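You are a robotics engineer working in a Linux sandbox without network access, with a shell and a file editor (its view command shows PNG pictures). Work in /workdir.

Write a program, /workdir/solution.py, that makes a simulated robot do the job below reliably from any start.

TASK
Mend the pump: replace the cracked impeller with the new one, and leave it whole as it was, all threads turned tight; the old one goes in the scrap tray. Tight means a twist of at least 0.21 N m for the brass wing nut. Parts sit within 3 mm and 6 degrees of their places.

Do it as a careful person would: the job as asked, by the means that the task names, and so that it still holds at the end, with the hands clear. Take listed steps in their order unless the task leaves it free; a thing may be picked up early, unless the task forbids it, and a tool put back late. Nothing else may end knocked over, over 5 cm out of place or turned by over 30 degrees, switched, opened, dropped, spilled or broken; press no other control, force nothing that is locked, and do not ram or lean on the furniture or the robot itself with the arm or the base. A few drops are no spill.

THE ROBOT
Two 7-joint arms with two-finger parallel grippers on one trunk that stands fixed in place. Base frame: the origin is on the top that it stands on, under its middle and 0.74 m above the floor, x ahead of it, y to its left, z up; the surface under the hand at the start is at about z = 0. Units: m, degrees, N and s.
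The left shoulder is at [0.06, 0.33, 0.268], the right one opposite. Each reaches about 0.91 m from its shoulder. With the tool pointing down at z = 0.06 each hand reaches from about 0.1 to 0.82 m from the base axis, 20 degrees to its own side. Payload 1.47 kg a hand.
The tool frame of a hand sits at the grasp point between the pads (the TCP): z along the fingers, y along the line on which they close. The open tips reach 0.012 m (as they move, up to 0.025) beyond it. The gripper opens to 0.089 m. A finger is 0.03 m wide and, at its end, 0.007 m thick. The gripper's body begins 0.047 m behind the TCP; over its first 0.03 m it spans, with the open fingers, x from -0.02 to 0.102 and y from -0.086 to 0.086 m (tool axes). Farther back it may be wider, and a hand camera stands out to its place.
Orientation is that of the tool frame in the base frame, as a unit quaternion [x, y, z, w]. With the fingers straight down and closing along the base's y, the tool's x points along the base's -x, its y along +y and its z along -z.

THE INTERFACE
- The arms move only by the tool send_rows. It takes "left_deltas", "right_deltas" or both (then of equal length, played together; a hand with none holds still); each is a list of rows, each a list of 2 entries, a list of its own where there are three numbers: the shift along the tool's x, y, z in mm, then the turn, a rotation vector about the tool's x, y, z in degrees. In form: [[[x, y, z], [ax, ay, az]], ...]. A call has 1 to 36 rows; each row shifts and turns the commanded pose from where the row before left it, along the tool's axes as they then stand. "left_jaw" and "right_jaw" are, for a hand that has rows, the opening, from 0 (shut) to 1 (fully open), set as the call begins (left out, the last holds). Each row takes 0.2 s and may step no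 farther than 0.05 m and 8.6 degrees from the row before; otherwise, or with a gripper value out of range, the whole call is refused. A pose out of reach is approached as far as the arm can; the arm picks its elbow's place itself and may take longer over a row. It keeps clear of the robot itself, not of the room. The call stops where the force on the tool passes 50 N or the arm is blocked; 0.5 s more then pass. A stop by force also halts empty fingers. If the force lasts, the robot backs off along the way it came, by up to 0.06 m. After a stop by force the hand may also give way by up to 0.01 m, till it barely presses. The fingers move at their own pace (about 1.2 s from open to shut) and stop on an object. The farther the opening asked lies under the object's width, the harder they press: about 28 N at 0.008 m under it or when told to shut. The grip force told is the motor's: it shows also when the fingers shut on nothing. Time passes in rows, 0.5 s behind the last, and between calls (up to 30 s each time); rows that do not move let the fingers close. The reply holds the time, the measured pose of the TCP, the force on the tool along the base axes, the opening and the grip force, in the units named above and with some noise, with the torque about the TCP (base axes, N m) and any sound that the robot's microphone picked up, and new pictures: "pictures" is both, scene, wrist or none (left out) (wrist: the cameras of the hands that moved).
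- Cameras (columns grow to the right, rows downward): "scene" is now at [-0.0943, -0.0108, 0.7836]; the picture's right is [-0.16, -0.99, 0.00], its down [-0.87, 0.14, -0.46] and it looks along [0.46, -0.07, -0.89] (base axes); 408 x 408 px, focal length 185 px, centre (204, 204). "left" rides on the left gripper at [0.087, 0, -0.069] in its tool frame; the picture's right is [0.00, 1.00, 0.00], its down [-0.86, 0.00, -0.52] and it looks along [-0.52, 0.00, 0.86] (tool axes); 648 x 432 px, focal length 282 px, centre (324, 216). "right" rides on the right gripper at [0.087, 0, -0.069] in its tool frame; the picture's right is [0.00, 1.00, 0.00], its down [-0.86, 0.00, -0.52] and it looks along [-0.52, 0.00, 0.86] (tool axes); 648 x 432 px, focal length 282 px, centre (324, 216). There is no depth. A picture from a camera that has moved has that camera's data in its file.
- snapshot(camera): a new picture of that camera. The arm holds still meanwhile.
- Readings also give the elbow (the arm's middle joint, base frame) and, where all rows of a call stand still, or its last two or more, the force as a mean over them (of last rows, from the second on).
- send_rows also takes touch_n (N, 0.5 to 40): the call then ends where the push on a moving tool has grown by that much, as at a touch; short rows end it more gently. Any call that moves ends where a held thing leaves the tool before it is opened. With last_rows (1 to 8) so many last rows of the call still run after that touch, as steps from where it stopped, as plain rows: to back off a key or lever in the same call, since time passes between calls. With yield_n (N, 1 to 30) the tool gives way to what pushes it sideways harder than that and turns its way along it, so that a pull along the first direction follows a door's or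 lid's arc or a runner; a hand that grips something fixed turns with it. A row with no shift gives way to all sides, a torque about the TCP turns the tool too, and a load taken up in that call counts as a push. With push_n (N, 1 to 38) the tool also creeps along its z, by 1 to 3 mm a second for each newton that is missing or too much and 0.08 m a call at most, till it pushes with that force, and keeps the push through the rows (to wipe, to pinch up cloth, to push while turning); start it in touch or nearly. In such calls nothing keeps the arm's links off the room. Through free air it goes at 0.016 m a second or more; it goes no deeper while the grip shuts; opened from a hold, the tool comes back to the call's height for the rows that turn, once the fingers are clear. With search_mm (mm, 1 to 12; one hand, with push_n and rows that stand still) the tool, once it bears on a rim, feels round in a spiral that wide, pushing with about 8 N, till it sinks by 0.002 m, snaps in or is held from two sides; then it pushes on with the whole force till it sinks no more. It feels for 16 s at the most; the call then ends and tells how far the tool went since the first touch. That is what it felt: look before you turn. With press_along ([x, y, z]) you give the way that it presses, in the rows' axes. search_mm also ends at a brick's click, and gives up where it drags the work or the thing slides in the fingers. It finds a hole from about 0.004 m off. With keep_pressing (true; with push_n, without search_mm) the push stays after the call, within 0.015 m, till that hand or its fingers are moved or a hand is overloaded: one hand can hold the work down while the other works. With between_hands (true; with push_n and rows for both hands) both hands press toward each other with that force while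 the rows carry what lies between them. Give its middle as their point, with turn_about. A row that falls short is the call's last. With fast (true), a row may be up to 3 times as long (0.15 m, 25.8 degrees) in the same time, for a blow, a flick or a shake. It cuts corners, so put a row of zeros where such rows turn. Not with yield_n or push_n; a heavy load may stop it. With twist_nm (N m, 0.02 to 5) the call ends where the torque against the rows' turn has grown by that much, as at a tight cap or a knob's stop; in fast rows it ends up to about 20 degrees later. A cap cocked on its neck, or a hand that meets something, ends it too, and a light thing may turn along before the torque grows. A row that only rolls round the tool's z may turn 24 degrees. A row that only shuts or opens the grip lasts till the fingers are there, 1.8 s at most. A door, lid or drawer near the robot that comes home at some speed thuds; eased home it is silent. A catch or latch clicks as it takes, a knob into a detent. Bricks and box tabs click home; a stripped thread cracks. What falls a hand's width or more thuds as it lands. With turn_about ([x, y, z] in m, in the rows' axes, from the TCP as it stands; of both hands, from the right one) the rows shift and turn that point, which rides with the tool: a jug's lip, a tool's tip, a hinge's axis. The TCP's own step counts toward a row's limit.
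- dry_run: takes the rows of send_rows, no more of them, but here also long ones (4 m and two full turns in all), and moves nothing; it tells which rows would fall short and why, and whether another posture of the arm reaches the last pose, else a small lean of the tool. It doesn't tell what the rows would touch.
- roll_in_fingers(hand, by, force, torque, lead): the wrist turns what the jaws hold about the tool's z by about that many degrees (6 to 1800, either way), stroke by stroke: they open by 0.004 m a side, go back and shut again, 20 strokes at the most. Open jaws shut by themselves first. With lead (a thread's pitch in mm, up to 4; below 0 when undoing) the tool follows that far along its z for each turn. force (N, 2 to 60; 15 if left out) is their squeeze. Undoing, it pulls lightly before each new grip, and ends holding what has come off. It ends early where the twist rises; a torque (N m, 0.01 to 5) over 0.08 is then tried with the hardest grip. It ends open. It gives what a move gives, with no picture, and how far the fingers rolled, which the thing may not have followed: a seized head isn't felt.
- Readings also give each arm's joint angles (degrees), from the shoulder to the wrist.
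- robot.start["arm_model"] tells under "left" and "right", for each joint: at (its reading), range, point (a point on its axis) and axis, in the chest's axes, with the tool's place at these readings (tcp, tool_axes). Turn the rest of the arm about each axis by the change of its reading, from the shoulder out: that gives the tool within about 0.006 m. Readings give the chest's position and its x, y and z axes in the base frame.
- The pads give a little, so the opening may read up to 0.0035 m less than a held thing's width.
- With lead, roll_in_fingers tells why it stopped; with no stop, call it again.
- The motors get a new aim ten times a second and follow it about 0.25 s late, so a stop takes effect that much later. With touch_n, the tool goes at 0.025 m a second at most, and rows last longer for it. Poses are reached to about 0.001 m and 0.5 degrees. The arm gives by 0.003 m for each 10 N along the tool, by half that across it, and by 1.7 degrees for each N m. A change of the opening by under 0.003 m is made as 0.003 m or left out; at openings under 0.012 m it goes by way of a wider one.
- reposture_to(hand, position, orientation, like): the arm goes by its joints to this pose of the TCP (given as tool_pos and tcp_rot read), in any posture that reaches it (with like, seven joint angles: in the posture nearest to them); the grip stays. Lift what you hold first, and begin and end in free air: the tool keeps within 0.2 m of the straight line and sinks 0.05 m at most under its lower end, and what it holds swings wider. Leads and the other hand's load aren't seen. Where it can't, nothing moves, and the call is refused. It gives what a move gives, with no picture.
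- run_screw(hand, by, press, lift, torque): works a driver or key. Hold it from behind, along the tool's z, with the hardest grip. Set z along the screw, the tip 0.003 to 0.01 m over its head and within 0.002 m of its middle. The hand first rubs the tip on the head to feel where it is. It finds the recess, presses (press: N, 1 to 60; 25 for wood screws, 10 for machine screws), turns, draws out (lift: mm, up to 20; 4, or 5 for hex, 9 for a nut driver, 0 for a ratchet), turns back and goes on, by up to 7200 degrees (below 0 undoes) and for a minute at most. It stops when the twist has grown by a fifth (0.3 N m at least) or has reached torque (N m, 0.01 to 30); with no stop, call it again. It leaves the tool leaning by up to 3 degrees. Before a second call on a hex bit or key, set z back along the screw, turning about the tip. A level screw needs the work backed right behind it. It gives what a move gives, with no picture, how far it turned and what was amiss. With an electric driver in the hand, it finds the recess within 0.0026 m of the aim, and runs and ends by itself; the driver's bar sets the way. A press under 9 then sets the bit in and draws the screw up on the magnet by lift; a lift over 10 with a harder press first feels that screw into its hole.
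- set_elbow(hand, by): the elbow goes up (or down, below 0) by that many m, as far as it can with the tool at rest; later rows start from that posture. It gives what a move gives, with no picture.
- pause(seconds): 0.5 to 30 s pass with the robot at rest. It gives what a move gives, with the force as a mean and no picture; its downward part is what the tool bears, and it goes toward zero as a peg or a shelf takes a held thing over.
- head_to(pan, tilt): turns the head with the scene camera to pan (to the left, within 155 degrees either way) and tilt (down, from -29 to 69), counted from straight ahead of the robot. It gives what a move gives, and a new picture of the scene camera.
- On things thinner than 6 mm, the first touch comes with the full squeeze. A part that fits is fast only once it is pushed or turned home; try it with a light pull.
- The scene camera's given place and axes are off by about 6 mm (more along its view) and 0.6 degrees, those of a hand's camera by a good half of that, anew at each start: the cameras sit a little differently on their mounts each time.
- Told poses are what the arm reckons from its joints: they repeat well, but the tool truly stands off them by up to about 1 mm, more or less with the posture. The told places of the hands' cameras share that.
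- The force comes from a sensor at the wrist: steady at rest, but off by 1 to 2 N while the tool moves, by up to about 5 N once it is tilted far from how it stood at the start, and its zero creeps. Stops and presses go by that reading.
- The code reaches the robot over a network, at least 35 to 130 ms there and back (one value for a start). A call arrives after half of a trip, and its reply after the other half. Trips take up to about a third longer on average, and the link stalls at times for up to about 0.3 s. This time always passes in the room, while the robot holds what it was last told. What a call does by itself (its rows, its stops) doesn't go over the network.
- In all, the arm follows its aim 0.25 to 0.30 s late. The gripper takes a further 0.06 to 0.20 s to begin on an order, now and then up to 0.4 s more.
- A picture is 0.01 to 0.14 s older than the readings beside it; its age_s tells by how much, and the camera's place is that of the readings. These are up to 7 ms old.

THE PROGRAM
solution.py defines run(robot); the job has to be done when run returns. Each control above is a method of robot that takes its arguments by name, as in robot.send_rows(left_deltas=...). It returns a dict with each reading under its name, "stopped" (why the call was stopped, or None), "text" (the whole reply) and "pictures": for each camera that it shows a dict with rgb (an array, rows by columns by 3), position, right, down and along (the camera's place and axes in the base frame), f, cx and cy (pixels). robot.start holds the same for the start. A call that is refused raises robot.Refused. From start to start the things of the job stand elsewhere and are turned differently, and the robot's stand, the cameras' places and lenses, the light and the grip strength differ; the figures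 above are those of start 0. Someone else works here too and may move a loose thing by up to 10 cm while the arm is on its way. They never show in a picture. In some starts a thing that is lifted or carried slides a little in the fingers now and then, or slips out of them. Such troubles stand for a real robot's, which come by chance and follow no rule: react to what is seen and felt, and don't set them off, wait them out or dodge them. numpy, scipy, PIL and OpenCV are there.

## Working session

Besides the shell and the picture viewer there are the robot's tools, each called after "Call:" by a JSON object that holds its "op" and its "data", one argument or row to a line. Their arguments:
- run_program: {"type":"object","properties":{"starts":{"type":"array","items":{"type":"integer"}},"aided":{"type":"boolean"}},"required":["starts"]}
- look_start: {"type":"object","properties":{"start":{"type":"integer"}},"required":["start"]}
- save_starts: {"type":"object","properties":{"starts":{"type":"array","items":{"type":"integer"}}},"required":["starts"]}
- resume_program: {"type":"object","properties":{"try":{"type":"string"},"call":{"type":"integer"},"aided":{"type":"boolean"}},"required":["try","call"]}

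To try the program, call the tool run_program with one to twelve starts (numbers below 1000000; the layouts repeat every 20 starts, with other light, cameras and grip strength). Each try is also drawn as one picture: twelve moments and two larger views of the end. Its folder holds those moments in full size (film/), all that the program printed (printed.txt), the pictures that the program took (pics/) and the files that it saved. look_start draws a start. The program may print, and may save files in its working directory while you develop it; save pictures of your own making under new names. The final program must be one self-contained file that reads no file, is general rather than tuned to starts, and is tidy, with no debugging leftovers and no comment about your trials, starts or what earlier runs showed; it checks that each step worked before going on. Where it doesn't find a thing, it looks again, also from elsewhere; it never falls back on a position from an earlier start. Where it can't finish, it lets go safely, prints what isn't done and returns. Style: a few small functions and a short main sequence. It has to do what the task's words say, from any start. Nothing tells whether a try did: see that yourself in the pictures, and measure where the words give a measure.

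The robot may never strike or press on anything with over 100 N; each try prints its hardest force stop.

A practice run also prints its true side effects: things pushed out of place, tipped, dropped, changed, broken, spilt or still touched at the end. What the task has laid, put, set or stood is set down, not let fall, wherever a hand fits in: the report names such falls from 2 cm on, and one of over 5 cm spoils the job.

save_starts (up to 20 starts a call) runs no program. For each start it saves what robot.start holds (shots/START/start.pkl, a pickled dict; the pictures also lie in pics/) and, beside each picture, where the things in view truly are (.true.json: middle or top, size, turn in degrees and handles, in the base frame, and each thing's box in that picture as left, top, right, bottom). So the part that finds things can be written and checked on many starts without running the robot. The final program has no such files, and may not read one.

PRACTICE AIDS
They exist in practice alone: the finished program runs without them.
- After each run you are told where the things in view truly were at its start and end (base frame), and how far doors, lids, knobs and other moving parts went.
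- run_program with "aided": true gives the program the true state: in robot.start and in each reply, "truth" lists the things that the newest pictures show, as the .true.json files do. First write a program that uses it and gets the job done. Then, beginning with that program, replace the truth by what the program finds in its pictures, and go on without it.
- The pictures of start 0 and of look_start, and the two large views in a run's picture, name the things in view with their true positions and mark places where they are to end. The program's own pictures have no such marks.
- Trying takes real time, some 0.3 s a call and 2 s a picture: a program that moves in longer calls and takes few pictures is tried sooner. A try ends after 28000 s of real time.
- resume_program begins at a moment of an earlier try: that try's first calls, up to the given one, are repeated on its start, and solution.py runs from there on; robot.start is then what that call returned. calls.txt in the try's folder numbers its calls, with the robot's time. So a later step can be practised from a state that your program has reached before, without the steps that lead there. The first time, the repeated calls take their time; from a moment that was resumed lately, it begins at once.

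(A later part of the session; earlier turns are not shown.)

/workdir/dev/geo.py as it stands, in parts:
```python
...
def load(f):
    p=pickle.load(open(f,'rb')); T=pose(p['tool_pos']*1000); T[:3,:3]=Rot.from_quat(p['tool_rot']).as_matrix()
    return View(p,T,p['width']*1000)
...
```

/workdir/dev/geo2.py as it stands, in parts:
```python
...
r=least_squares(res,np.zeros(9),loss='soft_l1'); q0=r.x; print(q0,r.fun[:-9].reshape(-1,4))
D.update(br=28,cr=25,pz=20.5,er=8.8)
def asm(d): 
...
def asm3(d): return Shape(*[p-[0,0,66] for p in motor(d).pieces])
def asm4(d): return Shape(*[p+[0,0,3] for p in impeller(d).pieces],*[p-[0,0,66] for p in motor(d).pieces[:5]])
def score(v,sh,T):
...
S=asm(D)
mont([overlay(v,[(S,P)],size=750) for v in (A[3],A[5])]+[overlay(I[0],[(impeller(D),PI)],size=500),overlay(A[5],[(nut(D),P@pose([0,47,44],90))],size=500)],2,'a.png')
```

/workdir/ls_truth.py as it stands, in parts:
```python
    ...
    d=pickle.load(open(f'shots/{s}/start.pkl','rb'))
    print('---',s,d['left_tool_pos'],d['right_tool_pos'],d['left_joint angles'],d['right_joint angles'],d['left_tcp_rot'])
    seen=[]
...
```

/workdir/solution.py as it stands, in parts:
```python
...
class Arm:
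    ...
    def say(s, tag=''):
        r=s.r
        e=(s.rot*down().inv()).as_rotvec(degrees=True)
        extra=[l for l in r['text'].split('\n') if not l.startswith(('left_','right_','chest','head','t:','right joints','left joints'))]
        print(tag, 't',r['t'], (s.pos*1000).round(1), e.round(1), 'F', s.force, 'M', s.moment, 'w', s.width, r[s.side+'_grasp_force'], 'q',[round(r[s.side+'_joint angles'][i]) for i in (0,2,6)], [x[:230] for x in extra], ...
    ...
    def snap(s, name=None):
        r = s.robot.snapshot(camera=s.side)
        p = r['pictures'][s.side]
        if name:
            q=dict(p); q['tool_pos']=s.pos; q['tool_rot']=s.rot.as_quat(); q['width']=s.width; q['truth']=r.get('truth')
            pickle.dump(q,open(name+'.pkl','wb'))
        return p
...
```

View /workdir/a.png

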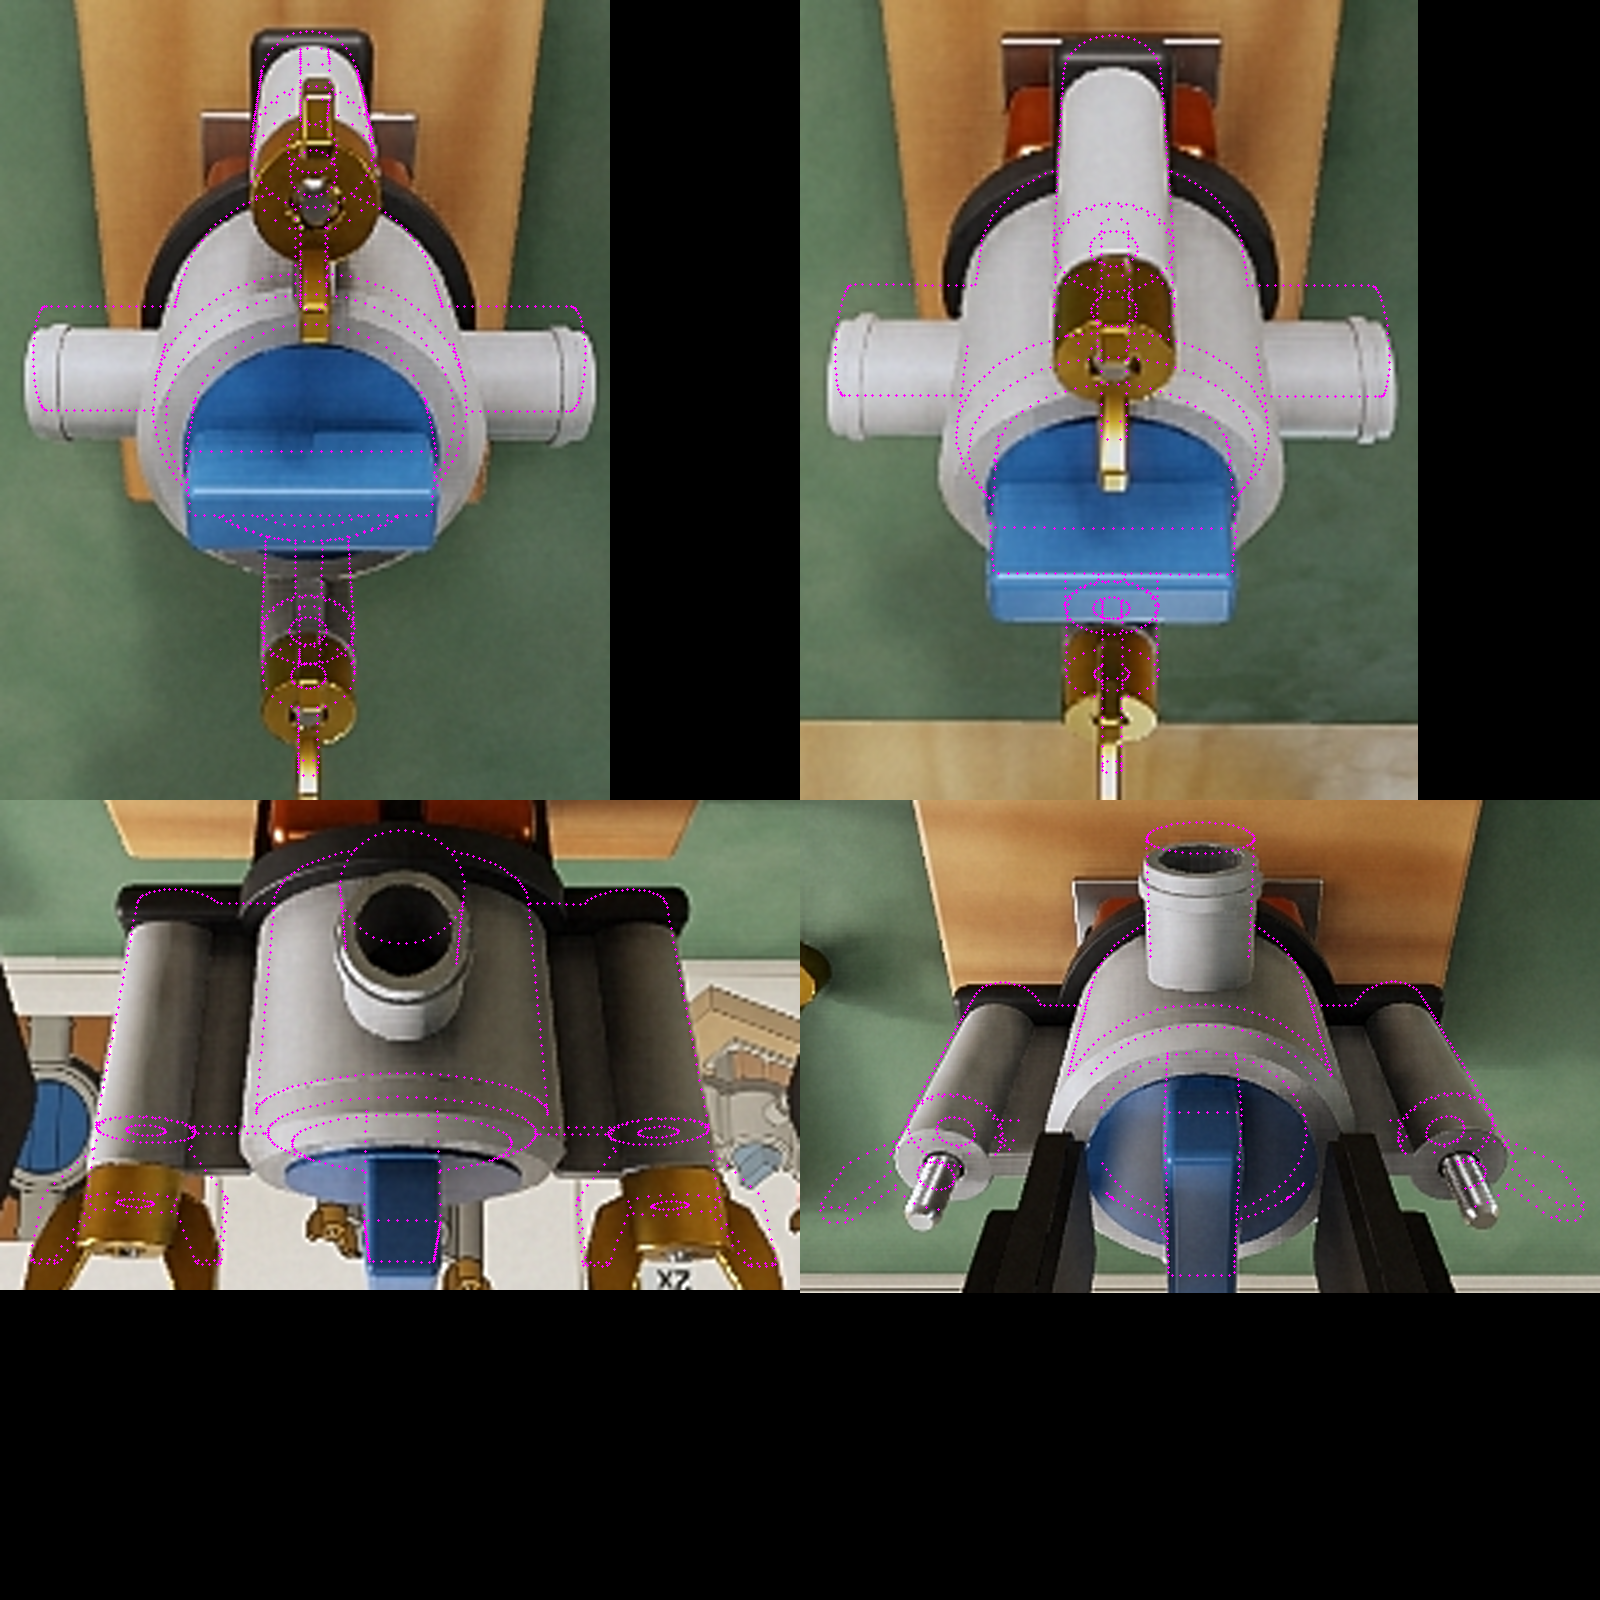

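```bash
cd /workdir; sed -i 's/(q+q0)/(q[:9]+q0)/g; s/^D.update(br/q0[2]=0;D.update(br/' dev/geo2.py; sed -i 's/size=750/size=600/; s/size=500/size=450/g' dev/geo2.py; time python3 dev/geo2.py | tail -9
```

```text
[ 1.05 -0.61  0.18 -2.35 -4.82  4.16  0.6  -0.05 -0.28] 0.5197767 [ 0.04 -0.04  0.02 -0.03  0.14 -0.55 -0.02 -0.01 -0.    0.52]
[ 190.33 -133.52    9.  ] 0.74989474
{'br': 29.0, 'bz': 41.0, 'cr': 25.5, 'cz': 45.0, 'dr': 21.0, 'dz': 45.5, 'bl': 18.5, 'bw': 6.0, 'bh': 61.0, 'er': 8.8, 'ez': 44.0, 'hr': 2.6, 'pr': 10.0, 'pz': 20.0, 'pl': 49.5, 'wz': 43.5, 'ww': 3.0, 'nr': 8.5, 'nh': 11.5, 'nb': 3.2, 'wt': 1.75, 'w0': 1.5, 'w1': 10.5, 'w2': 10.0, 'w3': 7.0, 'ir': 20.0, 'ih': 3.5, 'ur': 7.5, 'ub': 3.3, 'vr': 19.5, 'vh': 14.5, 'vt': 1.2, 'basez': 18.5, 'plr': 34.0, 'plt': 6.0, 'aw': 11.0, 'al': 56.0}
[ 0.54 -0.03  0.22 -1.78 -5.33  3.74  0.57 -0.06 -0.3 ] 0.7093706 [ 0.01  0.    0.   -0.    0.08 -0.14 -0.   -0.    0.    0.18]
[ 189.89 -132.97    9.  ] 0.7868669
{'br': 29.25, 'bz': 41.0, 'cr': 26.0, 'cz': 44.0, 'dr': 21.0, 'dz': 45.0, 'bl': 18.5, 'bw': 5.75, 'bh': 61.25, 'er': 9.05, 'ez': 43.75, 'hr': 1.6, 'pr': 10.25, 'pz': 19.75, 'pl': 49.5, 'wz': 43.75, 'ww': 2.75, 'nr': 8.75, 'nh': 11.5, 'nb': 3.45, 'wt': 1.75, 'w0': 1.0, 'w1': 11.0, 'w2': 10.25, 'w3': 7.0, 'ir': 20.25, 'ih': 3.25, 'ur': 7.5, 'ub': 3.3, 'vr': 19.25, 'vh': 14.5, 'vt': 1.2, 'basez': 19.5, 'plr': 34.0, 'plt': 7.0, 'aw': 10.5, 'al': 56.0}
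[ 0.39  0.09  0.26 -1.77 -5.77  3.27  0.47 -0.04 -0.33] 0.753516 [ 0.03 -0.02 -0.   -0.02  0.1  -0.21 -0.01 -0.    0.    0.26]
[ 189.77 -132.9     9.  ] 0.8064994
{'br': 29.25, 'bz': 41.0, 'cr': 26.1, 'cz': 44.0, 'dr': 21.2, 'dz': 44.9, 'bl': 18.5, 'bw': 5.85, 'bh': 61.05, 'er': 9.05, 'ez': 44.15, 'hr': 1.0, 'pr': 10.15, 'pz': 19.75, 'pl': 49.7, 'wz': 43.75, 'ww': 2.85, 'nr': 8.65, 'nh': 11.6, 'nb': 3.45, 'wt': 1.85, 'w0': 0.8, 'w1': 11.2, 'w2': 10.65, 'w3': 7.4, 'ir': 20.15, 'ih': 3.45, 'ur': 7.5, 'ub': 3.2, 'vr': 19.35, 'vh': 14.5, 'vt': 1.2, 'basez': 19.7, 'plr': 34.1, 'plt': 7.6, 'aw': 10.6, 'al': 56.1}
real	1m56.687s
user	1m54.091s
sys	0m0.290s
```

View /workdir/a.png

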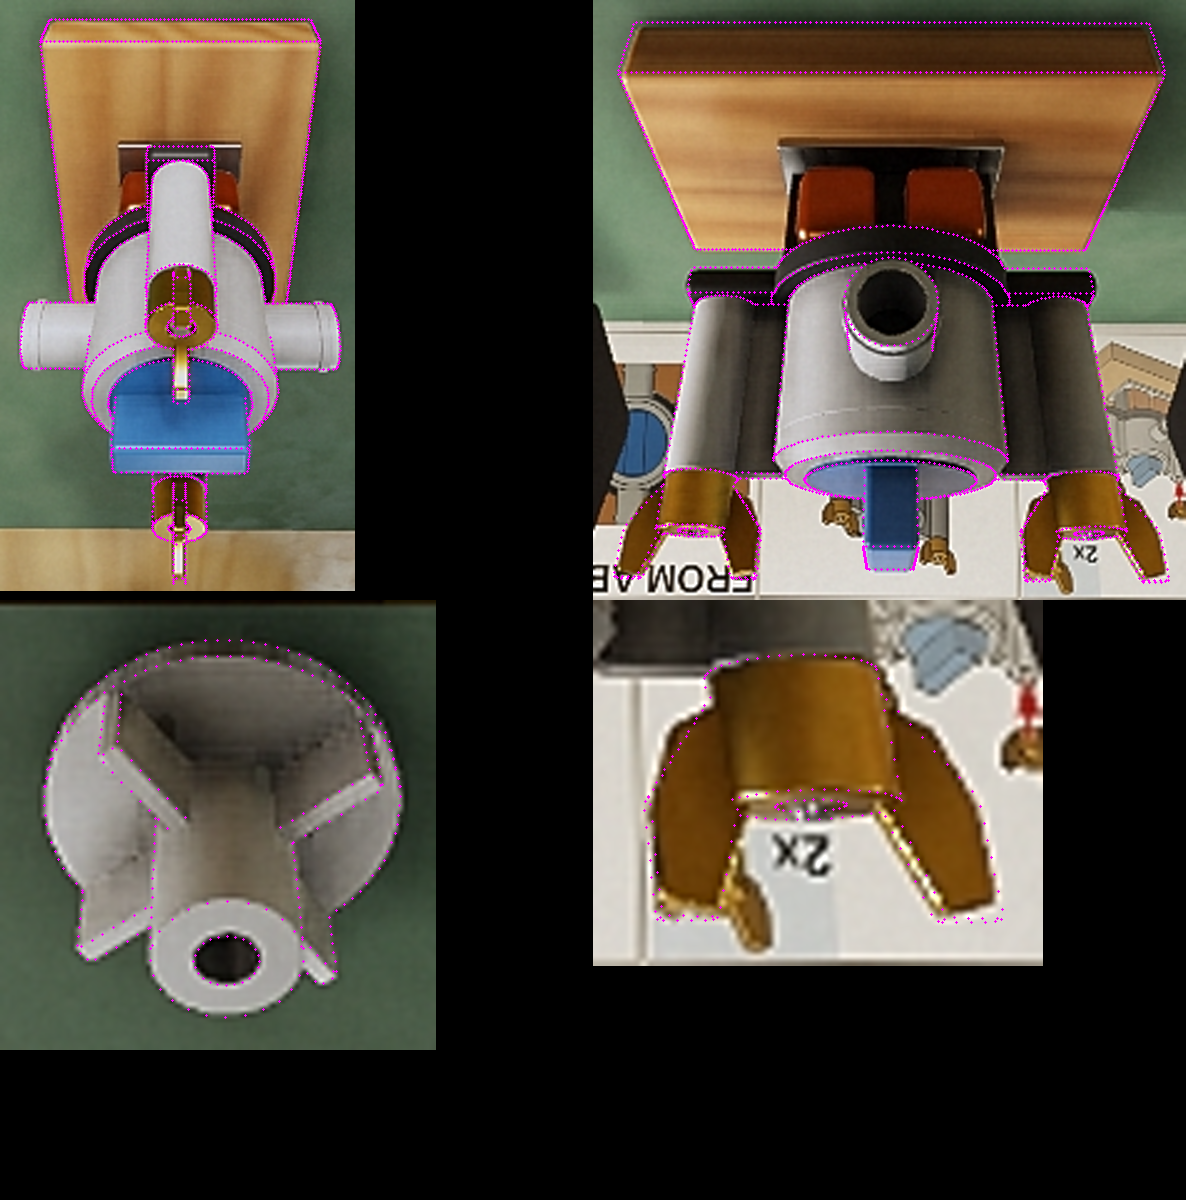

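```bash
cd /workdir; cat > dev/a_geom.py <<'E'
"""Replace the pump's cracked impeller, using the right hand and its camera.

Lengths are in mm and angles in degrees. A pose is a 4 x 4 matrix; a thing's own
frame has its origin in the middle of its foot and z along its axis.
"""
from dataclasses import dataclass

import cv2
import numpy as np
from numpy.linalg import inv, norm
from scipy.optimize import least_squares
from scipy.spatial import ConvexHull
from scipy.spatial.transform import Rotation


class Trouble(Exception):
    """A step did not work."""


# ---------------------------------------------------------------- poses and shapes

def pose(at=(0, 0, 0), yaw=0.0, turn=(0, 0, 0)):
    matrix = np.eye(4)
    matrix[:3, :3] = cv2.Rodrigues(np.radians([0.0, 0.0, yaw]))[0] @ cv2.Rodrigues(np.radians(turn))[0]
    matrix[:3, 3] = at
    return matrix


DOWN = pose(turn=(0, 180, 0))


def nudge(step):
    """The pose of a step given as three shifts and a rotation vector."""
    return pose(step[:3], turn=step[3:6])


def raised(place, by):
    return pose((0, 0, by)) @ place


def apply(place, points):
    return np.asarray(points) @ place[:3, :3].T + place[:3, 3]


def yaw_of(place):
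    """The heading, counted within the span through which the wrist can turn."""
    return (np.degrees(np.arctan2(-place[0, 1], place[1, 1])) + 270) % 360 - 270


def tilt_of(place):
    return np.degrees(np.arccos(np.clip(place[2, 2], -1, 1)))


def drum(*rings, y=0.0):
    """The corners of a round piece with the given (radius, height) rings."""
    angles = np.radians(np.arange(0, 360, 15))
    return np.array([(r * np.cos(a), y + r * np.sin(a), z) for r, z in rings for a in angles])


def block(xs, ys, zs):
    return np.array([(x, y, z) for x in xs for y in ys for z in zs], float)


class Shape:
    """A rigid thing made of convex pieces, with sample points along its edges."""

    def __init__(self, *pieces):
        self.pieces, self.planes, samples = pieces, [], []
        for piece in pieces:
            hull = ConvexHull(piece)
            normals = hull.equations[:, :3]
            self.planes.append(np.unique(hull.equations.round(5), axis=0))
            for (face, corner), other in np.ndenumerate(hull.neighbors):
                if face < other and normals[face] @ normals[other] < 0.999:
                    a, b = piece[np.delete(hull.simplices[face], corner)]
                    count = int(np.clip(norm(b - a) / 1.5, 1, 30))
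                    samples += [(a + (b - a) * (n + 0.5) / count, (b - a) / norm(b - a),
                                 normals[face], normals[other]) for n in range(count)]
        self.points, self.ways, *self.normals = np.array(samples).transpose(1, 0, 2)

    def hides(self, points, eye):
        hidden = np.zeros(len(points), bool)
        for planes in self.planes:
            slope = (eye - points) @ planes[:, :3].T + 1e-9
            crossing = -(points @ planes[:, :3].T + planes[:, 3] + 0.02) / slope
            hidden |= np.where(slope < 0, crossing, 0).max(1) < np.where(slope > 0, crossing, 1).min(1)
        return hidden

    def edges(self, eye):
        """Points and directions of the outlines and creases that show from the eye."""
        one, other = (((eye - self.points) * n).sum(1) > 0 for n in self.normals)
        shown = (one != other) | (one & ((self.normals[0] * self.normals[1]).sum(1) < 0.8))
        shown[shown] = ~self.hides(self.points[shown], eye)
        return self.points[shown], self.ways[shown]


# ---------------------------------------------------------------- the pump and its parts

BOARD = 9.0                 # thickness of the work board
PLATE = 66.0                # the motor's plate over its foot; the pump's frame lies on this plate
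STUDS = (-47.0, 47.0)       # along the pump's y
STUD_TOP, SHAFT_TOP = 57.0, 26.0
NUT_SEAT, IMPELLER_SEAT = 44.0, 3.0
PITCH = 1.0
TRAY_FLOOR, TRAY_RIM = 4.0, 22.0

WING = ((7, 2.5), (12, 5.5), (16, 13), (15.4, 20.6), (11, 20.6), (7, 12))
NUT = Shape(drum((8.5, 0), (8.5, 11.8)), drum((3.4, -0.05), (3.4, 11.85)),
            *[np.array([(side * r, y, z) for r, z in WING for y in (-1.8, 1.8)]) for side in (-1, 1)])
IMPELLER = Shape(drum((20, 0), (20, 3.2)), drum((7.5, 1), (7.5, 28)), drum((3.2, -0.05), (3.2, 28.05)),
                 block((-19.4, 19.4), (-1.2, 1.2), (1, 14.5)), block((-1.2, 1.2), (-19.4, 19.4), (1, 14.5)))
CAP = Shape(drum((21, 43.9), (21, 45)), block((-18.6, 18.6), (-5.9, 5.9), (44, 61.3)))
HOUSING = Shape(*CAP.pieces, drum((29, 0), (29, 41), (26, 44)), block((-3, 3), (-40, 40), (0, 43.9)),
                drum((10, -50), (10, 50))[:, [2, 0, 1]] + (0, 0, 20),
                *[drum((9, 0), (9, 44), y=y) for y in STUDS],
                *[drum((3.8, -0.05), (3.8, 44.05), y=y) for y in STUDS])
MOTOR = Shape(block((-50, 50), (-75, 75), (-PLATE, 20 - PLATE)), drum((34, -7.8), (34, 0)),
              block((-10.5, 10.5), (-56, 56), (-7.7, -0.1)), *[drum((3, -1), (3, 56), y=y) for y in STUDS])
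PUMP = Shape(*MOTOR.pieces, *HOUSING.pieces)


@dataclass(eq=False)
class Part:
    name: str
    shape: Shape
    colour: str
    painted: Shape              # as much of the shape as has that colour
    period: float               # it looks the same after this turn
    grip_period: float          # it can be gripped the same way after this turn
    grip_height: float          # of the TCP over its foot
    grip_width: float
    place: np.ndarray = None    # where it was last seen


def wing_nut():
    return Part("wing nut", NUT, "brass", NUT, 180, 180, 28.5, 17)


def impeller(name, colour):
    return Part(name, IMPELLER, colour, IMPELLER, 90, 15, 41.5, 15)


def housing():
    return Part("housing", HOUSING, "blue", CAP, 180, 180, 72.5, 12)

E
cat > dev/b_see.py <<'E'

# ---------------------------------------------------------------- seeing

COLOURS = {  # hue, its tolerance, least and most saturation, least value
    "green": (125, 50, 0.13, 0.75, 0.08), "blue": (213, 22, 0.36, 1, 0.1), "red": (358, 14, 0.35, 1, 0.12),
    "brass": (46, 12, 0.66, 1, 0.1), "brown": (30, 12, 0.35, 0.9, 0.08), "white": (0, 180, 0, 0.2, 0.3)}


def finger_shape(width):
    return Shape(*[block((-17, 17), (side * (width / 2 - 0.7), side * (width / 2 + thick)), (-55, end))
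                   for side in (-1, 1) for thick, end in ((9, 26), (16, 6), (40, -15))])


class View:
    """A picture with its camera's pose and the things known to stand in the way."""

    def __init__(self, picture, mount=np.eye(4), screens=()):
        self.rgb = picture["rgb"].astype(np.float32)
        self.tone = cv2.GaussianBlur(np.sqrt(self.rgb + 8), (0, 0), 0.7)
        self.focal, self.centre = picture["f"], np.array([picture["cx"], picture["cy"]]) - 0.5
        told = pose(np.array(picture["position"]) * 1000)
        told[:3, :3] = np.c_[picture["right"], picture["down"], picture["along"]]
        self.camera, self.screens = told @ mount, list(screens)

    def pixels(self, place, points):
        local = apply(inv(self.camera) @ place, points)
        return self.focal * local[..., :2] / np.maximum(local[..., 2:], 1) + self.centre

    def on_level(self, pixels, height):
        """Where the rays through the pixels meet a level plane."""
        flat = (np.atleast_2d(pixels) - self.centre) / self.focal
        rays = np.c_[flat, np.ones(len(flat))] @ self.camera[:3, :3].T
        return self.camera[:3, 3] + rays * (height - self.camera[2, 3]) / np.minimum(rays[:, 2:], -0.01)

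    def mask(self, colour):
        hue, tolerance, least, most, dim = COLOURS[colour]
        h, s, v = cv2.split(cv2.cvtColor(cv2.GaussianBlur(self.rgb / 255, (0, 0), 0.8), cv2.COLOR_RGB2HSV))
        return ((abs((h - hue + 180) % 360 - 180) <= tolerance) & (s >= least) & (s <= most) & (v > dim)).astype(np.uint8)

    def blobs(self, colour, height, least, most):
        """(middle, outline) of each patch of the colour whose length at that height lies in the range."""
        mask = cv2.morphologyEx(self.mask(colour), cv2.MORPH_CLOSE, np.ones((5, 5), np.uint8))
        found = []
        for contour in sorted(cv2.findContours(mask, cv2.RETR_EXTERNAL, cv2.CHAIN_APPROX_SIMPLE)[0],
                              key=cv2.contourArea, reverse=True):
            outline = cv2.convexHull(contour)[:, 0]
            middle, sides, _ = cv2.minAreaRect(self.on_level(outline, height)[:, :2].astype(np.float32))
            if least <= max(sides) <= most and min(sides) > 0.25 * max(sides):
                found.append((np.array(middle), outline))
        return found

    def match(self, shape, place, reach):
        """For each edge point that shows: the nearest strong edge of the picture, its normal and strength."""
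        points, ways = shape.edges((inv(place) @ self.camera)[:3, 3])
        shown = (abs(self.pixels(place, points) - self.centre) < self.centre - reach).all(1)
        for screen, at in self.screens:
            shown &= ~screen.hides(apply(inv(at) @ place, points), (inv(at) @ self.camera)[:3, 3])
        if shown.sum() < 20:
            return shape.points[:1], np.zeros((1, 2)), np.zeros((1, 2)), np.zeros(1)
        points, ways = points[shown], ways[shown]
        spots = self.pixels(place, points)
        across = (self.pixels(place, points + 0.1 * ways) - spots)[:, ::-1] * (-1, 1)
        across /= norm(across, axis=1, keepdims=True) + 1e-9
        steps = np.arange(-reach - 0.5, reach + 0.6, 0.25)
        probes = (spots[:, None] + steps[:, None] * across[:, None]).astype(np.float32)
        lines = cv2.remap(self.tone, probes, None, cv2.INTER_CUBIC)
        slope = norm(lines[:, 4:] - lines[:, :-4], axis=2)
        peaks, steps = slope[:, 1:-1] * (slope[:, 1:-1] >= np.maximum(slope[:, :-2], slope[:, 2:])), steps[3:-3]
        best = (np.sqrt(peaks) * np.exp(-(steps / reach) ** 2)).argmax(1)
        strength = np.clip(peaks[np.arange(len(best)), best] / 0.7 - 0.3, 0, 1)
        return points, spots + steps[best, None] * across, across, strength


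def fit_edges(views, shape, placing, spread, reaches):
    """Find the numbers q that lay the shape, at placing(view, q), onto the pictures' edges.

    Gives q, whose likely size is spread, and the share of the edges that then agree."""
    q, stiffness = np.zeros(len(spread)), np.array(spread, float) ** -2
    for reach in reaches:
        matches = [view.match(shape, placing(view, q), reach) for view in views]

        def misses(trial):
            return np.concatenate([((view.pixels(placing(view, trial), points) - spots) * across).sum(1)
                                   for view, (points, spots, across, _) in zip(views, matches)])

        strength, miss, step = np.concatenate([m[3] for m in matches]), misses(q), 0 * q
        slopes = np.array([(misses(q + 0.01 * unit) - miss) / 0.01 for unit in np.eye(len(q))])
        for _ in range(6):
            weighted = slopes * strength / (1 + (4 * (miss + step @ slopes) / reach) ** 2)
            step = -np.linalg.solve(weighted @ slopes.T + np.diag(stiffness), weighted @ miss + stiffness * q)
        q = q + step
    return q, np.mean(strength * np.exp(-misses(q) ** 2))


LEVEL = (5, 5, 0.01, 0.01, 0.01, 10)    # how a thing that rests on a level top can be off


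def locate(view, shape, guesses, spread=LEVEL, axes=np.eye(4)):
    """The best-fitting pose near any of the guesses, and its score. spread counts along the given axes."""
    def refined(guess, reaches):
        frame = axes.copy()
        frame[:3, 3] = apply(guess, shape.points.mean(0))
        local = inv(frame) @ guess
        q, score = fit_edges([view], shape, lambda _, q: frame @ nudge(q) @ local, spread, reaches)
        return frame @ nudge(q) @ local, score

    rough = sorted((refined(guess, (6, 4, 3)) for guess in guesses), key=lambda fit: -fit[1])
    return max((refined(place, (3, 2, 2)) for place, _ in rough[:4]), key=lambda fit: fit[1])


def bounds(pixels):
    return np.array([pixels.min(0), pixels.max(0)])


def onto_outline(view, shape, place, outline):
    """Slide a pose sideways till the shape's image is centred on the outline."""
    for _ in range(2):
        middles = [bounds(view.pixels(place, shape.points)).mean(0), bounds(outline).mean(0)]
        now, wanted = view.on_level(middles, apply(place, shape.points)[:, 2].mean())
        place = pose(wanted - now) @ place
    return place


def spins(place, period):
    return [place @ pose(yaw=yaw) for yaw in np.arange(0, period, 15)]

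E
cat > dev/c_hand.py <<'E'

# ---------------------------------------------------------------- moving

STILL = [[0, 0, 0], [0, 0, 0]]
WIDE = 89.0                 # the jaws' full opening
TIPS = 25.0                 # the nearly shut fingertips reach this far beyond the TCP
CLEAR = 152.0               # whatever is higher than this passes over the pump


def rows_between(start, goal, step):
    """Rows that shift and lean the tool from one pose to the other and then roll it."""
    roll = yaw_of(start) - yaw_of(goal)
    roll *= abs(roll) > 4
    change = inv(start) @ goal @ pose(yaw=-roll)
    shift, turn = change[:3, 3], Rotation.from_matrix(change[:3, :3]).as_rotvec(degrees=True)
    count = int(max(min(norm(shift) / step, 22), norm(shift) / 48, norm(turn) / 8)) + 1
    rows = [[(shift / count @ pose(turn=turn * n / count)[:3, :3]).tolist(), (turn / count).tolist()]
            for n in range(count)]
    return rows + screw_rows(roll, pitch=0)


def screw_rows(angle, pitch=PITCH, step=22.6):
    count = int(np.ceil(abs(angle) / step))
    return [[[0, 0, pitch * angle / 360 / count], [0, 0, angle / count]] for _ in range(count)]


class Hand:
    """One arm, with its latest readings and what it holds."""

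    def __init__(self, robot, side):
        self.robot, self.side = robot, side
        self.mount, self.zero = np.eye(4), np.zeros(6)
        self.held, self.grasp = None, None
        self.read(robot.start)

    def read(self, reply):
        self.tool = pose(np.array(reply[f"{self.side}_tool_pos"]) * 1000)
        self.tool[:3, :3] = Rotation.from_quat(reply[f"{self.side}_tcp_rot"]).as_matrix()
        self.load = np.r_[reply[f"{self.side}_wrist_force"], reply[f"{self.side}_moment"]] - self.zero
        self.width = reply[f"{self.side}_width"] * 1000
        return reply["stopped"]

    def tare(self):
        self.zero, self.load = self.zero + self.load, np.zeros(6)

    def send(self, rows, opening=None, **options):
        if opening is not None:
            options[f"{self.side}_jaw"] = min(opening / WIDE, 1.0)
        return self.read(self.robot.send_rows(**{f"{self.side}_deltas": rows}, **options))

    def jaws(self, opening):
        self.send([STILL], opening)

    def move(self, goal, opening=None, step=30.0, **options):
        return self.send(rows_between(self.tool, goal, step) + [STILL], opening, **options)

    def shift(self, by):
        """Shift the aim along the base's axes and rest long enough for a steady force."""
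        return self.send([[(np.array(by) @ self.tool[:3, :3]).tolist(), [0, 0, 0]], STILL, STILL])

    def travel(self, goal, opening=None):
        """Go up, over everything on the board, and down to the goal."""
        hanging = TIPS if self.held is None else max(TIPS, apply(self.grasp, self.held.shape.points)[:, 2].max())
        height = CLEAR + hanging
        stages = [(raised(self.tool, height - self.tool[2, 3]), None)] * bool(self.tool[2, 3] < height - 3)
        stages += [(raised(goal, height - goal[2, 3]), opening)] * bool(goal[2, 3] < height - 3)
        for stage, jaws in stages + [(goal, opening)]:
            stopped = self.move(stage, jaws)
            if stopped or norm(self.tool[:3, 3] - stage[:3, 3]) > 10:
                raise Trouble(stopped or "a place is out of reach")

    def settle(self, goal):
        """Work off what the arm is left off its goal."""
        for _ in range(3):
            if norm((goal - self.tool)[:2, 3]) > 0.35:
                self.shift(0.6 * (goal - self.tool)[:3, 3])

    def press(self, height, limit):
        """Push or pull the TCP to a height, giving way sideways. False if the force reaches the limit first."""
        way = np.sign(height - self.tool[2, 3])
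        for _ in range(45):
            left, spare = way * (height - self.tool[2, 3]), limit + way * self.load[2]
            if left < 0.3 or spare < 0:
                break
            aside = np.clip(0.12 * self.load[:2], -0.8, 0.8)
            if self.shift((*aside, way * np.clip(min(left, 0.3 * spare), 0.7, 2.5))):
                break
        return way * (height - self.tool[2, 3]) < 0.3

    def look(self):
        picture = self.robot.snapshot(camera=self.side)["pictures"][self.side]
        return View(picture, self.mount, [(finger_shape(self.width), self.tool)])

E
cat > dev/d_job.py <<'E'

# ---------------------------------------------------------------- finding the pump

def get_ready(robot, hand):
    """Take the left arm out of the way and give the right wrist room to turn."""
    Hand(robot, "left").move(pose((300, 560, 360)) @ DOWN)
    hand.move(raised(hand.tool, 370 - hand.tool[2, 3]))
    hand.read(robot.reposture_to(hand="right", position=[0.33, -0.17, 0.37], orientation=[0, 1, 0, 0],
                                 like=[25, -25, 10, 115, 5, 88, -140]))


def spot_cap(view):
    """Where the pump's blue cap shows in front of the green board, or None."""
    for _, board in view.blobs("green", BOARD, 250, 900):
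        for middle, outline in view.blobs("blue", BOARD + PLATE + 52, 15, 75):
            if cv2.pointPolygonTest(board, outline.mean(0).tolist(), True) > -2:
                return middle
    return None


def find_pump(hand):
    """Look at the pump from several sides: this gives its pose and how the camera sits on the hand."""
    spot = spot_cap(View(hand.robot.snapshot(camera="scene")["pictures"]["scene"]))
    for y in (0, 150, -150):
        if spot is None:
            hand.travel(pose((280, y, 330)) @ DOWN)
            spot = spot_cap(hand.look())
    if spot is None:
        raise Trouble("the pump is not to be seen")
    views, outlines = [], []
    for height, yaw in ((270, 0), (190, 0), (190, -90), (190, -180), (250, -135)):
        hand.travel(pose((*spot, height), yaw) @ DOWN, WIDE)
        views.append(hand.look())
        blobs = [b for b in views[-1].blobs("blue", BOARD + PLATE + 52, 30, 75) if norm(b[0] - spot) < 70]
        if not blobs:
            raise Trouble("the pump's cap is not to be seen")
        outlines.append(blobs[0][1])
        if len(views) == 1:
            spot = blobs[0][0]
    return calibrate(views, outlines, pose((*spot, BOARD + PLATE)))


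def calibrate(views, outlines, guess):
    spread = np.array([4, 4, 4, 0.5, 0.5, 0.5, 20, 20, 10])

    def pump_at(q):
        return guess @ pose((q[6], q[7], 0), q[8])

    def placing(view, q):
        return view.camera @ inv(view.camera @ nudge(q)) @ pump_at(q)

    def from_outlines(yaw):
        start = np.r_[np.zeros(8), yaw]
        return least_squares(lambda q: np.r_[np.ravel([
            bounds(view.pixels(placing(view, q), CAP.points)) - bounds(outline)
            for view, outline in zip(views, outlines)]), (q - start) / np.r_[spread[:8], 0.1] * 2], start, loss="soft_l1")

    def from_edges(start):
        q, score = fit_edges(views, PUMP, lambda view, q: placing(view, start + q), spread, (8, 6, 4, 3, 2, 2))
        return start + q, score

    rough = sorted((from_outlines(yaw) for yaw in range(-90, 90, 10)), key=lambda fit: fit.cost)
    q, score = max((from_edges(fit.x) for fit in rough[:4]), key=lambda fit: fit[1])
    if score < 0.4:
        raise Trouble("the pump does not look as it should")
    return pump_at(q), nudge(q)


# ---------------------------------------------------------------- the job

SHOULDER, REACH = np.array([60.0, -330.0]), 640.0
GOOD_FIT = 0.45


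class Bench:
    """The work on the board: finding, taking and setting down loose parts."""

    def __init__(self, hand, pump):
        self.hand, self.pump = hand, pump

    def room(self, tool):
        """How far the hand's body stays from the pump and from what stands behind the board."""
        behind = block((200,), range(-320, 321, 20), (20, 80))
        points = apply(inv(tool) @ self.pump, np.vstack([PUMP.points[::12], behind]))
        boxes = (((41, 0, -62), (61, 86, 15)), ((30, 0, -150), (80, 70, 73)), ((0, 0, -25), (20, 60, 22)),
                 ((0, 0, 10), (15, 30, 15)))
        return min(norm(np.maximum(abs(points - middle) - half, 0), axis=1).min() for middle, half in boxes)

    def overview(self, aside=-80):
        self.hand.travel(pose(self.pump[:3, 3] + (-60, aside, 200)) @ DOWN, None if self.hand.held else WIDE)
        return self.hand.look()

    def free_place(self, part):
        """A bare spot of the board with room for the part and the hand."""
        view, cell = self.overview(), 4
        grid = np.moveaxis(np.mgrid[-200:200:cell, -360:360:cell, -PLATE:1 - PLATE][..., 0], 0, -1)
        bare = cv2.remap(cv2.medianBlur(view.mask("green"), 5), view.pixels(self.pump, grid).astype(np.float32),
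                         None, cv2.INTER_NEAREST)
        footprint = np.zeros((31, 31), np.uint8)
        footprint[tuple((15 + part.shape.points[:, :2] / cell).round().astype(int).T)] = 1
        margin = cv2.erode(cv2.distanceTransform(bare, cv2.DIST_L2, 5) * cell, footprint)
        merit = np.minimum(margin, 35) - 0.1 * norm(grid[..., :2], axis=2)
        merit[(margin < 8) | (norm(apply(self.pump, grid)[..., :2] - SHOULDER, axis=2) > REACH)] = -np.inf
        for index in np.argsort(-merit, axis=None)[:np.isfinite(merit).sum()]:
            place = self.pump @ pose(grid.reshape(-1, 3)[index])
            if self.room(raised(place, part.grip_height) @ DOWN) > 25:
                return place
        raise Trouble(f"there is no room for the {part.name}")

    def grip_pose(self, part, place, period=None):
        yaws = (yaw_of(place) + np.arange(0, 360, period or part.grip_period) + 340) % 360 - 340
        tools = [pose(place[:3, 3] + (0, 0, part.grip_height), yaw) @ DOWN for yaw in yaws if yaw > -210]
        return max(tools, key=lambda tool: min(self.room(tool), 12) - 0.02 * abs(yaw_of(tool)))

    def patches(self, view, part, near):
        size, level = np.ptp(part.painted.points, axis=0).max(), BOARD + part.painted.points[:, 2].mean()
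        blobs = view.blobs(part.colour, level, 0.5 * size, 1.8 * size)
        blobs = [b for b in blobs if (abs(apply(inv(self.pump), (*b[0], 0))[:2] - (0, 0)) < (185, 400)).all()]
        return sorted(blobs, key=lambda blob: norm(blob[0] - near))

    def recognise(self, view, part, outline):
        guesses = [onto_outline(view, part.painted, place, outline)
                   for place in spins(pose(view.on_level(outline.mean(0), BOARD)[0]), part.period)]
        return locate(view, part.shape, guesses)

    def find(self, part):
        """Find a loose part and measure its pose from close by."""
        near = (self.pump if part.place is None else part.place)[:2, 3]
        for aside in (-80, 60, -220):
            for spot, _ in self.patches(self.overview(aside), part, near)[:4]:
                if (abs(apply(inv(self.pump), (*spot, 0))[:2]) < (50, 75)).all():
                    continue
                self.hand.travel(raised(self.grip_pose(part, pose((*spot, BOARD)), 15), 40), WIDE)
                view = self.hand.look()
                for _, outline in self.patches(view, part, spot)[:1]:
                    place, score = self.recognise(view, part, outline)
                    if score > GOOD_FIT:
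                        part.place = place
                        return
        raise Trouble(f"the {part.name} is not to be seen")

    def close_on(self, part):
        hand, tool = self.hand, self.grip_pose(part, part.place)
        if abs(yaw_of(tool) - yaw_of(hand.tool)) > 25 or norm((tool - hand.tool)[:2, 3]) > 25:
            hand.travel(raised(tool, 25), part.grip_width + 22)
        else:
            hand.move(raised(tool, 25), part.grip_width + 22)
        if hand.move(tool, step=5, touch_n=5):
            raise Trouble(f"something is in the way of the {part.name}")
        hand.settle(tool)
        hand.tare()
        hand.jaws(0)
        if abs(hand.width - part.grip_width) > 3:
            raise Trouble(f"the fingers missed the {part.name}")
        hand.held, hand.grasp = part, inv(hand.tool) @ part.place

    def check_grasp(self):
        """Measure how the part sits in the fingers now."""
        hand, part = self.hand, self.hand.held
        view = hand.look()
        if hand.width < part.grip_width - 4:
            hand.held = None
            raise Trouble(f"the {part.name} slipped out")
        spread = (2, 0.3, 0.2, 0.01, 0.3, 10)
        place, score = locate(view, part.shape, [hand.tool @ hand.grasp @ pose(yaw=y) for y in (0, -15, 15)], spread, hand.tool)
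        if score < GOOD_FIT:
            raise Trouble(f"the {part.name} has shifted in the fingers")
        hand.grasp = inv(hand.tool) @ place
        view.screens.append((part.shape, place))
        return view

    def tool_for(self, place):
        """The tool's pose that stands the held part on a place, with the hand at that place's heading."""
        tool = place @ inv(self.hand.grasp)
        if self.hand.held.shape is HOUSING:
            return place @ pose(yaw=180 * round((yaw_of(place) - yaw_of(tool)) / 180)) @ inv(self.hand.grasp)
        return place @ pose(yaw=yaw_of(place) - yaw_of(tool)) @ inv(self.hand.grasp)

    def release(self):
        hand, part = self.hand, self.hand.held
        part.place, hand.held = hand.tool @ hand.grasp, None
        hand.jaws(part.grip_width + 22)
        hand.move(raised(hand.tool, 35))

    def set_down(self, place):
        hand = self.hand
        hand.travel(raised(self.tool_for(place), 35))
        self.check_grasp()
        if not hand.move(raised(self.tool_for(place), -5), step=3, touch_n=3):
            raise Trouble("nothing bears the part")
        self.release()

    def see_pump(self, view, shape):
        place, score = locate(view, shape, [self.pump], (1, 1, 0.01, 0.01, 0.01, 0.02))
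        if score < 0.35:
            raise Trouble("the pump does not look as it should")
        self.pump = place

    def see_on_pump(self, part, seat, shape):
        self.hand.travel(raised(self.pump @ pose(seat), part.grip_height + 35) @ DOWN, 60)
        view = self.hand.look()
        self.see_pump(view, shape)
        part.place, score = locate(view, part.shape, spins(self.pump @ pose(seat), part.period), (0.1, 0.1, 0.01, 0.01, 0.01, 10))
        return score

    def undo_nut(self, nut, y):
        hand, spot = self.hand, self.free_place(nut)
        if self.see_on_pump(nut, (0, y, NUT_SEAT), PUMP) < 0.35:
            raise Trouble("no nut")
        yaw = (yaw_of(nut.place) + 210) % 180 - 210
        axis = self.pump @ pose((0, y, NUT_SEAT + nut.grip_height))
        hand.travel(pose(raised(axis, 25)[:3, 3], yaw) @ DOWN, 42)
        for _ in range(24):
            tool = pose(axis[:3, 3], yaw) @ DOWN
            hand.move(tool, step=6)
            hand.settle(tool)
            hand.tare()
            hand.jaws(0)
            if not 13 < hand.width < 22:
                raise Trouble("the fingers missed the wing nut")
            hand.send(screw_rows(yaw) + [[[0, 0, -2.5], [0, 0, 0]], STILL, STILL])
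            axis, yaw = raised(axis, -yaw / 360 * PITCH), -180
            if hand.load[2] > -3 and hand.press(axis[2, 3] + 10, 6):
                hand.held, hand.grasp = nut, inv(raised(DOWN, nut.grip_height))
                return self.set_down(spot)
            hand.jaws(42)
        raise Trouble("the wing nut does not come off")

    def lift_housing(self, part):
        spot = self.free_place(part)
        self.see_on_pump(part, (0, 0, 0), PUMP)
        self.close_on(part)
        if self.hand.move(raised(self.hand.tool, STUD_TOP + 8), step=5, touch_n=20):
            raise Trouble("the housing sticks")
        self.set_down(spot)

    def find_tray(self, view):
        blobs = view.blobs("red", BOARD + 18, 80, 140)
        if not blobs:
            raise Trouble("the scrap tray is not to be seen")
        return pose((*blobs[0][0], BOARD + TRAY_FLOOR))

    def scrap_impeller(self, old):
        hand, tray = self.hand, self.find_tray(self.overview())
        self.see_on_pump(old, (0, 0, IMPELLER_SEAT), MOTOR)
        self.close_on(old)
        if not hand.press(hand.tool[2, 3] + SHAFT_TOP, 44):
            raise Trouble("the cracked impeller sticks")
        hand.travel(raised(self.tool_for(tray), 140))
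        self.set_down(self.find_tray(self.check_grasp()))

    def lower_onto(self, seat, pin_top, shape):
        """Slip the held part over the end of its pin or pins."""
        hand = self.hand
        entry = pin_top - seat[2]
        hand.travel(raised(self.tool_for(self.pump @ pose(seat)), entry + 12))
        for aside in ((0, 0), (0.8, 0), (-0.8, 0), (0, 0.8), (0, -0.8)):
            self.see_pump(self.check_grasp(), shape)
            home = self.tool_for(self.pump @ pose(seat) @ pose((*aside, 0)))
            hand.move(raised(home, entry + 2), step=5)
            hand.settle(raised(home, entry + 2))
            hand.tare()
            if hand.press(home[2, 3] + entry - 4, 8):
                return home
            hand.move(raised(home, entry + 12), step=5)
        raise Trouble(f"the {hand.held.name} does not go on")

    def fit_impeller(self, new):
        self.find(new)
        self.close_on(new)
        home = self.lower_onto((0, 0, IMPELLER_SEAT), SHAFT_TOP, MOTOR)
        self.hand.press(home[2, 3] - 2, 38)
        self.release()
        self.hand.look()

    def fit_housing(self, part):
        self.find(part)
        self.close_on(part)
        home = self.lower_onto((0, 0, 0), STUD_TOP, MOTOR)
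        self.hand.move(home, step=5, touch_n=5)
        self.hand.press(home[2, 3] - 2, 10)
        self.release()

    def fit_nut(self, nut, y):
        hand = self.hand
        self.find(nut)
        self.close_on(nut)
        home = self.lower_onto((0, y, NUT_SEAT), STUD_TOP, PUMP)
        hand.press(home[2, 3], 3)
        axis = self.pump @ pose((0, y, NUT_SEAT + nut.grip_height))
        height = hand.tool[2, 3] - home[2, 3]
        for _ in range(24):
            if hand.send(screw_rows(180 + yaw_of(hand.tool)) + [STILL] * 2, twist_nm=0.15):
                break
            hand.jaws(42)
            height = max(height - PITCH / 2, 0)
            tool = pose(raised(axis, height)[:3, 3]) @ DOWN
            hand.move(tool)
            hand.settle(tool)
            hand.tare()
            hand.jaws(0)
        for _ in range(20):
            hand.send(screw_rows(2) + [STILL] * 3)
            if hand.load[5] > 0.32:
                break
        hand.look()
        self.release()


def run(robot):
    hand = Hand(robot, "right")
    get_ready(robot, hand)
    pump, hand.mount = find_pump(hand)
    bench = Bench(hand, pump)
    nuts, cover = [wing_nut(), wing_nut()], housing()
    for nut, y in zip(nuts, STUDS):
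        bench.undo_nut(nut, y)
    bench.lift_housing(cover)
    bench.scrap_impeller(impeller("cracked impeller", "brown"))
    bench.fit_impeller(impeller("new impeller", "white"))
    bench.fit_housing(cover)
    for nut, y in zip(nuts, STUDS):
        bench.fit_nut(nut, y)
E
cat > dev/z_log.py <<'E'


# ======== DEV LOGGING
import pickle as _pk, sys as _sys, traceback as _tb, types as _ty
np.set_printoptions(suppress=True, precision=2, linewidth=200)
_S = dict(n=0, f=None, depth=0)
def _w(*a):
    if _S['f'] is None: _S['f'] = open('log.txt', 'w')
    print(*a, file=_S['f'], flush=True)
def _fmt(x):
    if isinstance(x, np.ndarray) and x.shape == (4, 4):
        t = tilt_of(x)
        return '<%.1f %.1f %.1f y%.1f t%.1f>' % (*x[:3, 3], yaw_of(x), t)
    if isinstance(x, Part): return x.name
    if isinstance(x, (float, np.floating)): return '%.2f' % x
    if isinstance(x, tuple): return '(' + ', '.join(map(_fmt, x)) + ')'
    if isinstance(x, (str, int, bool, np.bool_)) or x is None: return str(x)[:90]
    return '.'
class _Robot:
    def __init__(s, r): s._r = r; s.start = r.start; s.Refused = r.Refused
    def __getattr__(s, k):
        def f(**kw):
            r = getattr(s._r, k)(**kw); _S['n'] += 1; _S['last'] = r
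            if 'right_tool_pos' in r:
                T = pose(np.array(r['right_tool_pos']) * 1000); T[:3, :3] = Rotation.from_quat(r['right_tcp_rot']).as_matrix()
                ex = [l[:110] for l in r['text'].split('\n') if not l.startswith(('left', 'right_', 'chest', 'head', 't:', 'right joints'))]
                _w('      #%d t%.0f %s' % (_S['n'], r['t'], _sys._getframe(2).f_code.co_name), _fmt(T @ DOWN), 'F', *r['right_wrist_force'], 'Mz', r['right_moment'][2], 'w%.1f' % (r['right_width'] * 1000), 'g%.0f' % r['right_grasp_force'], *ex)
            return r
        return f
def _wrap(owner, name):
    fn = getattr(owner, name) if owner else globals()[name]
    def g(*a, **k):
        if name != 'locate': _w(' ' * _S['depth'] + '>', name, '#%d' % _S['n'], *[_fmt(x) for x in a])
        _S['depth'] += 1
        try: r = fn(*a, **k)
        except Exception as e:
            _w(' ' * _S['depth'] + '!!', name, repr(e)[:200]); raise
        finally: _S['depth'] -= 1
        if name == 'locate': _w(' ' * _S['depth'] + '= locate', [n for n, v in globals().items() if v is a[1]][:1], len(a[2]), _fmt(a[2][0]), '->', _fmt(r))
        elif r is not None and _fmt(r) != '.': _w(' ' * _S['depth'] + '=', name, _fmt(r))
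        return r
    if owner: setattr(owner, name, g)
    else: globals()[name] = g
_look = Hand.look
def _look2(s):
    v = _look(s); r = _S['last']
    tr = [t for t in r.get('truth', []) if 'tilt' in t and t['name'].split()[-1] in ('nut', 'impeller', 'housing', 'tray')]
    p = dict(r['pictures'][s.side]); p['rgb'] = cv2.imencode('.png', p['rgb'])[1]
    _pk.dump(dict(pic=p, tool=s.tool, width=s.width, mount=s.mount, truth=r.get('truth'), held=s.held and s.held.name, grasp=s.grasp, by=_sys._getframe(1).f_code.co_name, pump=getattr(_S.get('bench'), 'pump', None)), open('v%04d.pkl' % _S['n'], 'wb'))
    now = ['%s %s y%.0f t%.0f' % (t['name'], [round(c * 1000) for c in t['centre']], t['yaw'], t['tilt']) for t in tr]
    _w('    LOOK v%04d' % _S['n'], '; '.join(x for x in now if x not in _S.get('tr', []))); _S['tr'] = now
    return v
Hand.look = _look2
_init = Bench.__init__
def _init2(s, *a): _S['bench'] = s; _init(s, *a)
Bench.__init__ = _init2
_QUIET = set('room grip_pose patches tool_for pose nudge raised apply yaw_of tilt_of drum block wing_nut impeller housing finger_shape fit_edges bounds onto_outline spins rows_between screw_rows run dataclass least_squares'.split()) | set(globals().get('_MORE_QUIET', ()))
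for _k, _v in list(vars(Bench).items()):
    if isinstance(_v, _ty.FunctionType) and _k[0] != '_' and _k not in _QUIET: _wrap(Bench, _k)
for _k, _v in list(globals().items()):
    if isinstance(_v, _ty.FunctionType) and _k[0] != '_' and _k not in _QUIET: _wrap(None, _k)
_run = run
def run(robot):
    try: _run(_Robot(robot))
    except Exception:
        _w(_tb.format_exc()); print(_tb.format_exc()[-200:])
        robot.snapshot(camera='right')
E
cat > mk.sh <<'E'
#!/bin/bash
cd /workdir; cat dev/a_geom.py dev/b_see.py dev/c_hand.py dev/d_job.py > dev/sol.py
if [ "$1" = final ]; then cp dev/sol.py solution.py; else cat dev/sol.py $1 dev/z_log.py > solution.py; fi
python3 -m py_compile solution.py
E
chmod +x mk.sh; ./mk.sh; cat > dev/t_scene.py <<'E'
import sys,pickle,json; sys.path.insert(0,'/workdir/dev')
from sol import *
for s in range(20):
    d=pickle.load(open(f'shots/{s}/start.pkl','rb'))
    t=[t for t in json.load(open(f'shots/{s}/pics/000_scene.true.json'))['things'] if t['name']=='pump motor'][0]
    r=[spot_cap(View(d['pictures'][c])) for c in ('scene','left')]
    print(s,[None if x is None else (x-np.array(t['centre'][:2])*1000).round().tolist() for x in r],end='; ')
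E
python3 dev/t_scene.py
```

```text
0 [[4.0, 2.0], [0.0, 9.0]]; 1 [[0.0, 16.0], [-3.0, 2.0]]; 2 [[1.0, 9.0], [-5.0, 4.0]]; 3 [[1.0, 3.0], [7.0, 10.0]]; 4 [[-16.0, 1.0], None]; 5 [[-12.0, -1.0], [-3.0, 1.0]]; 6 [[-6.0, -12.0], [-4.0, 5.0]]; 7 [[-3.0, 6.0], [-5.0, -1.0]]; 8 [[-10.0, -3.0], None]; 9 [[1.0, -5.0], [3.0, 10.0]]; 10 [[-10.0, 1.0], [-5.0, 5.0]]; 11 [[7.0, 7.0], [4.0, 7.0]]; 12 [[3.0, 2.0], [-1.0, 2.0]]; 13 [[-1.0, 12.0], [-3.0, 3.0]]; 14 [[11.0, 10.0], [-5.0, 7.0]]; 15 [[-2.0, 5.0], [-1.0, 3.0]]; 16 [[-6.0, -2.0], [5.0, 3.0]]; 17 [[-2.0, 3.0], None]; 18 [[-5.0, -8.0], [-0.0, -1.0]]; 19 [[-7.0, -11.0], [4.0, 5.0]]; 
```

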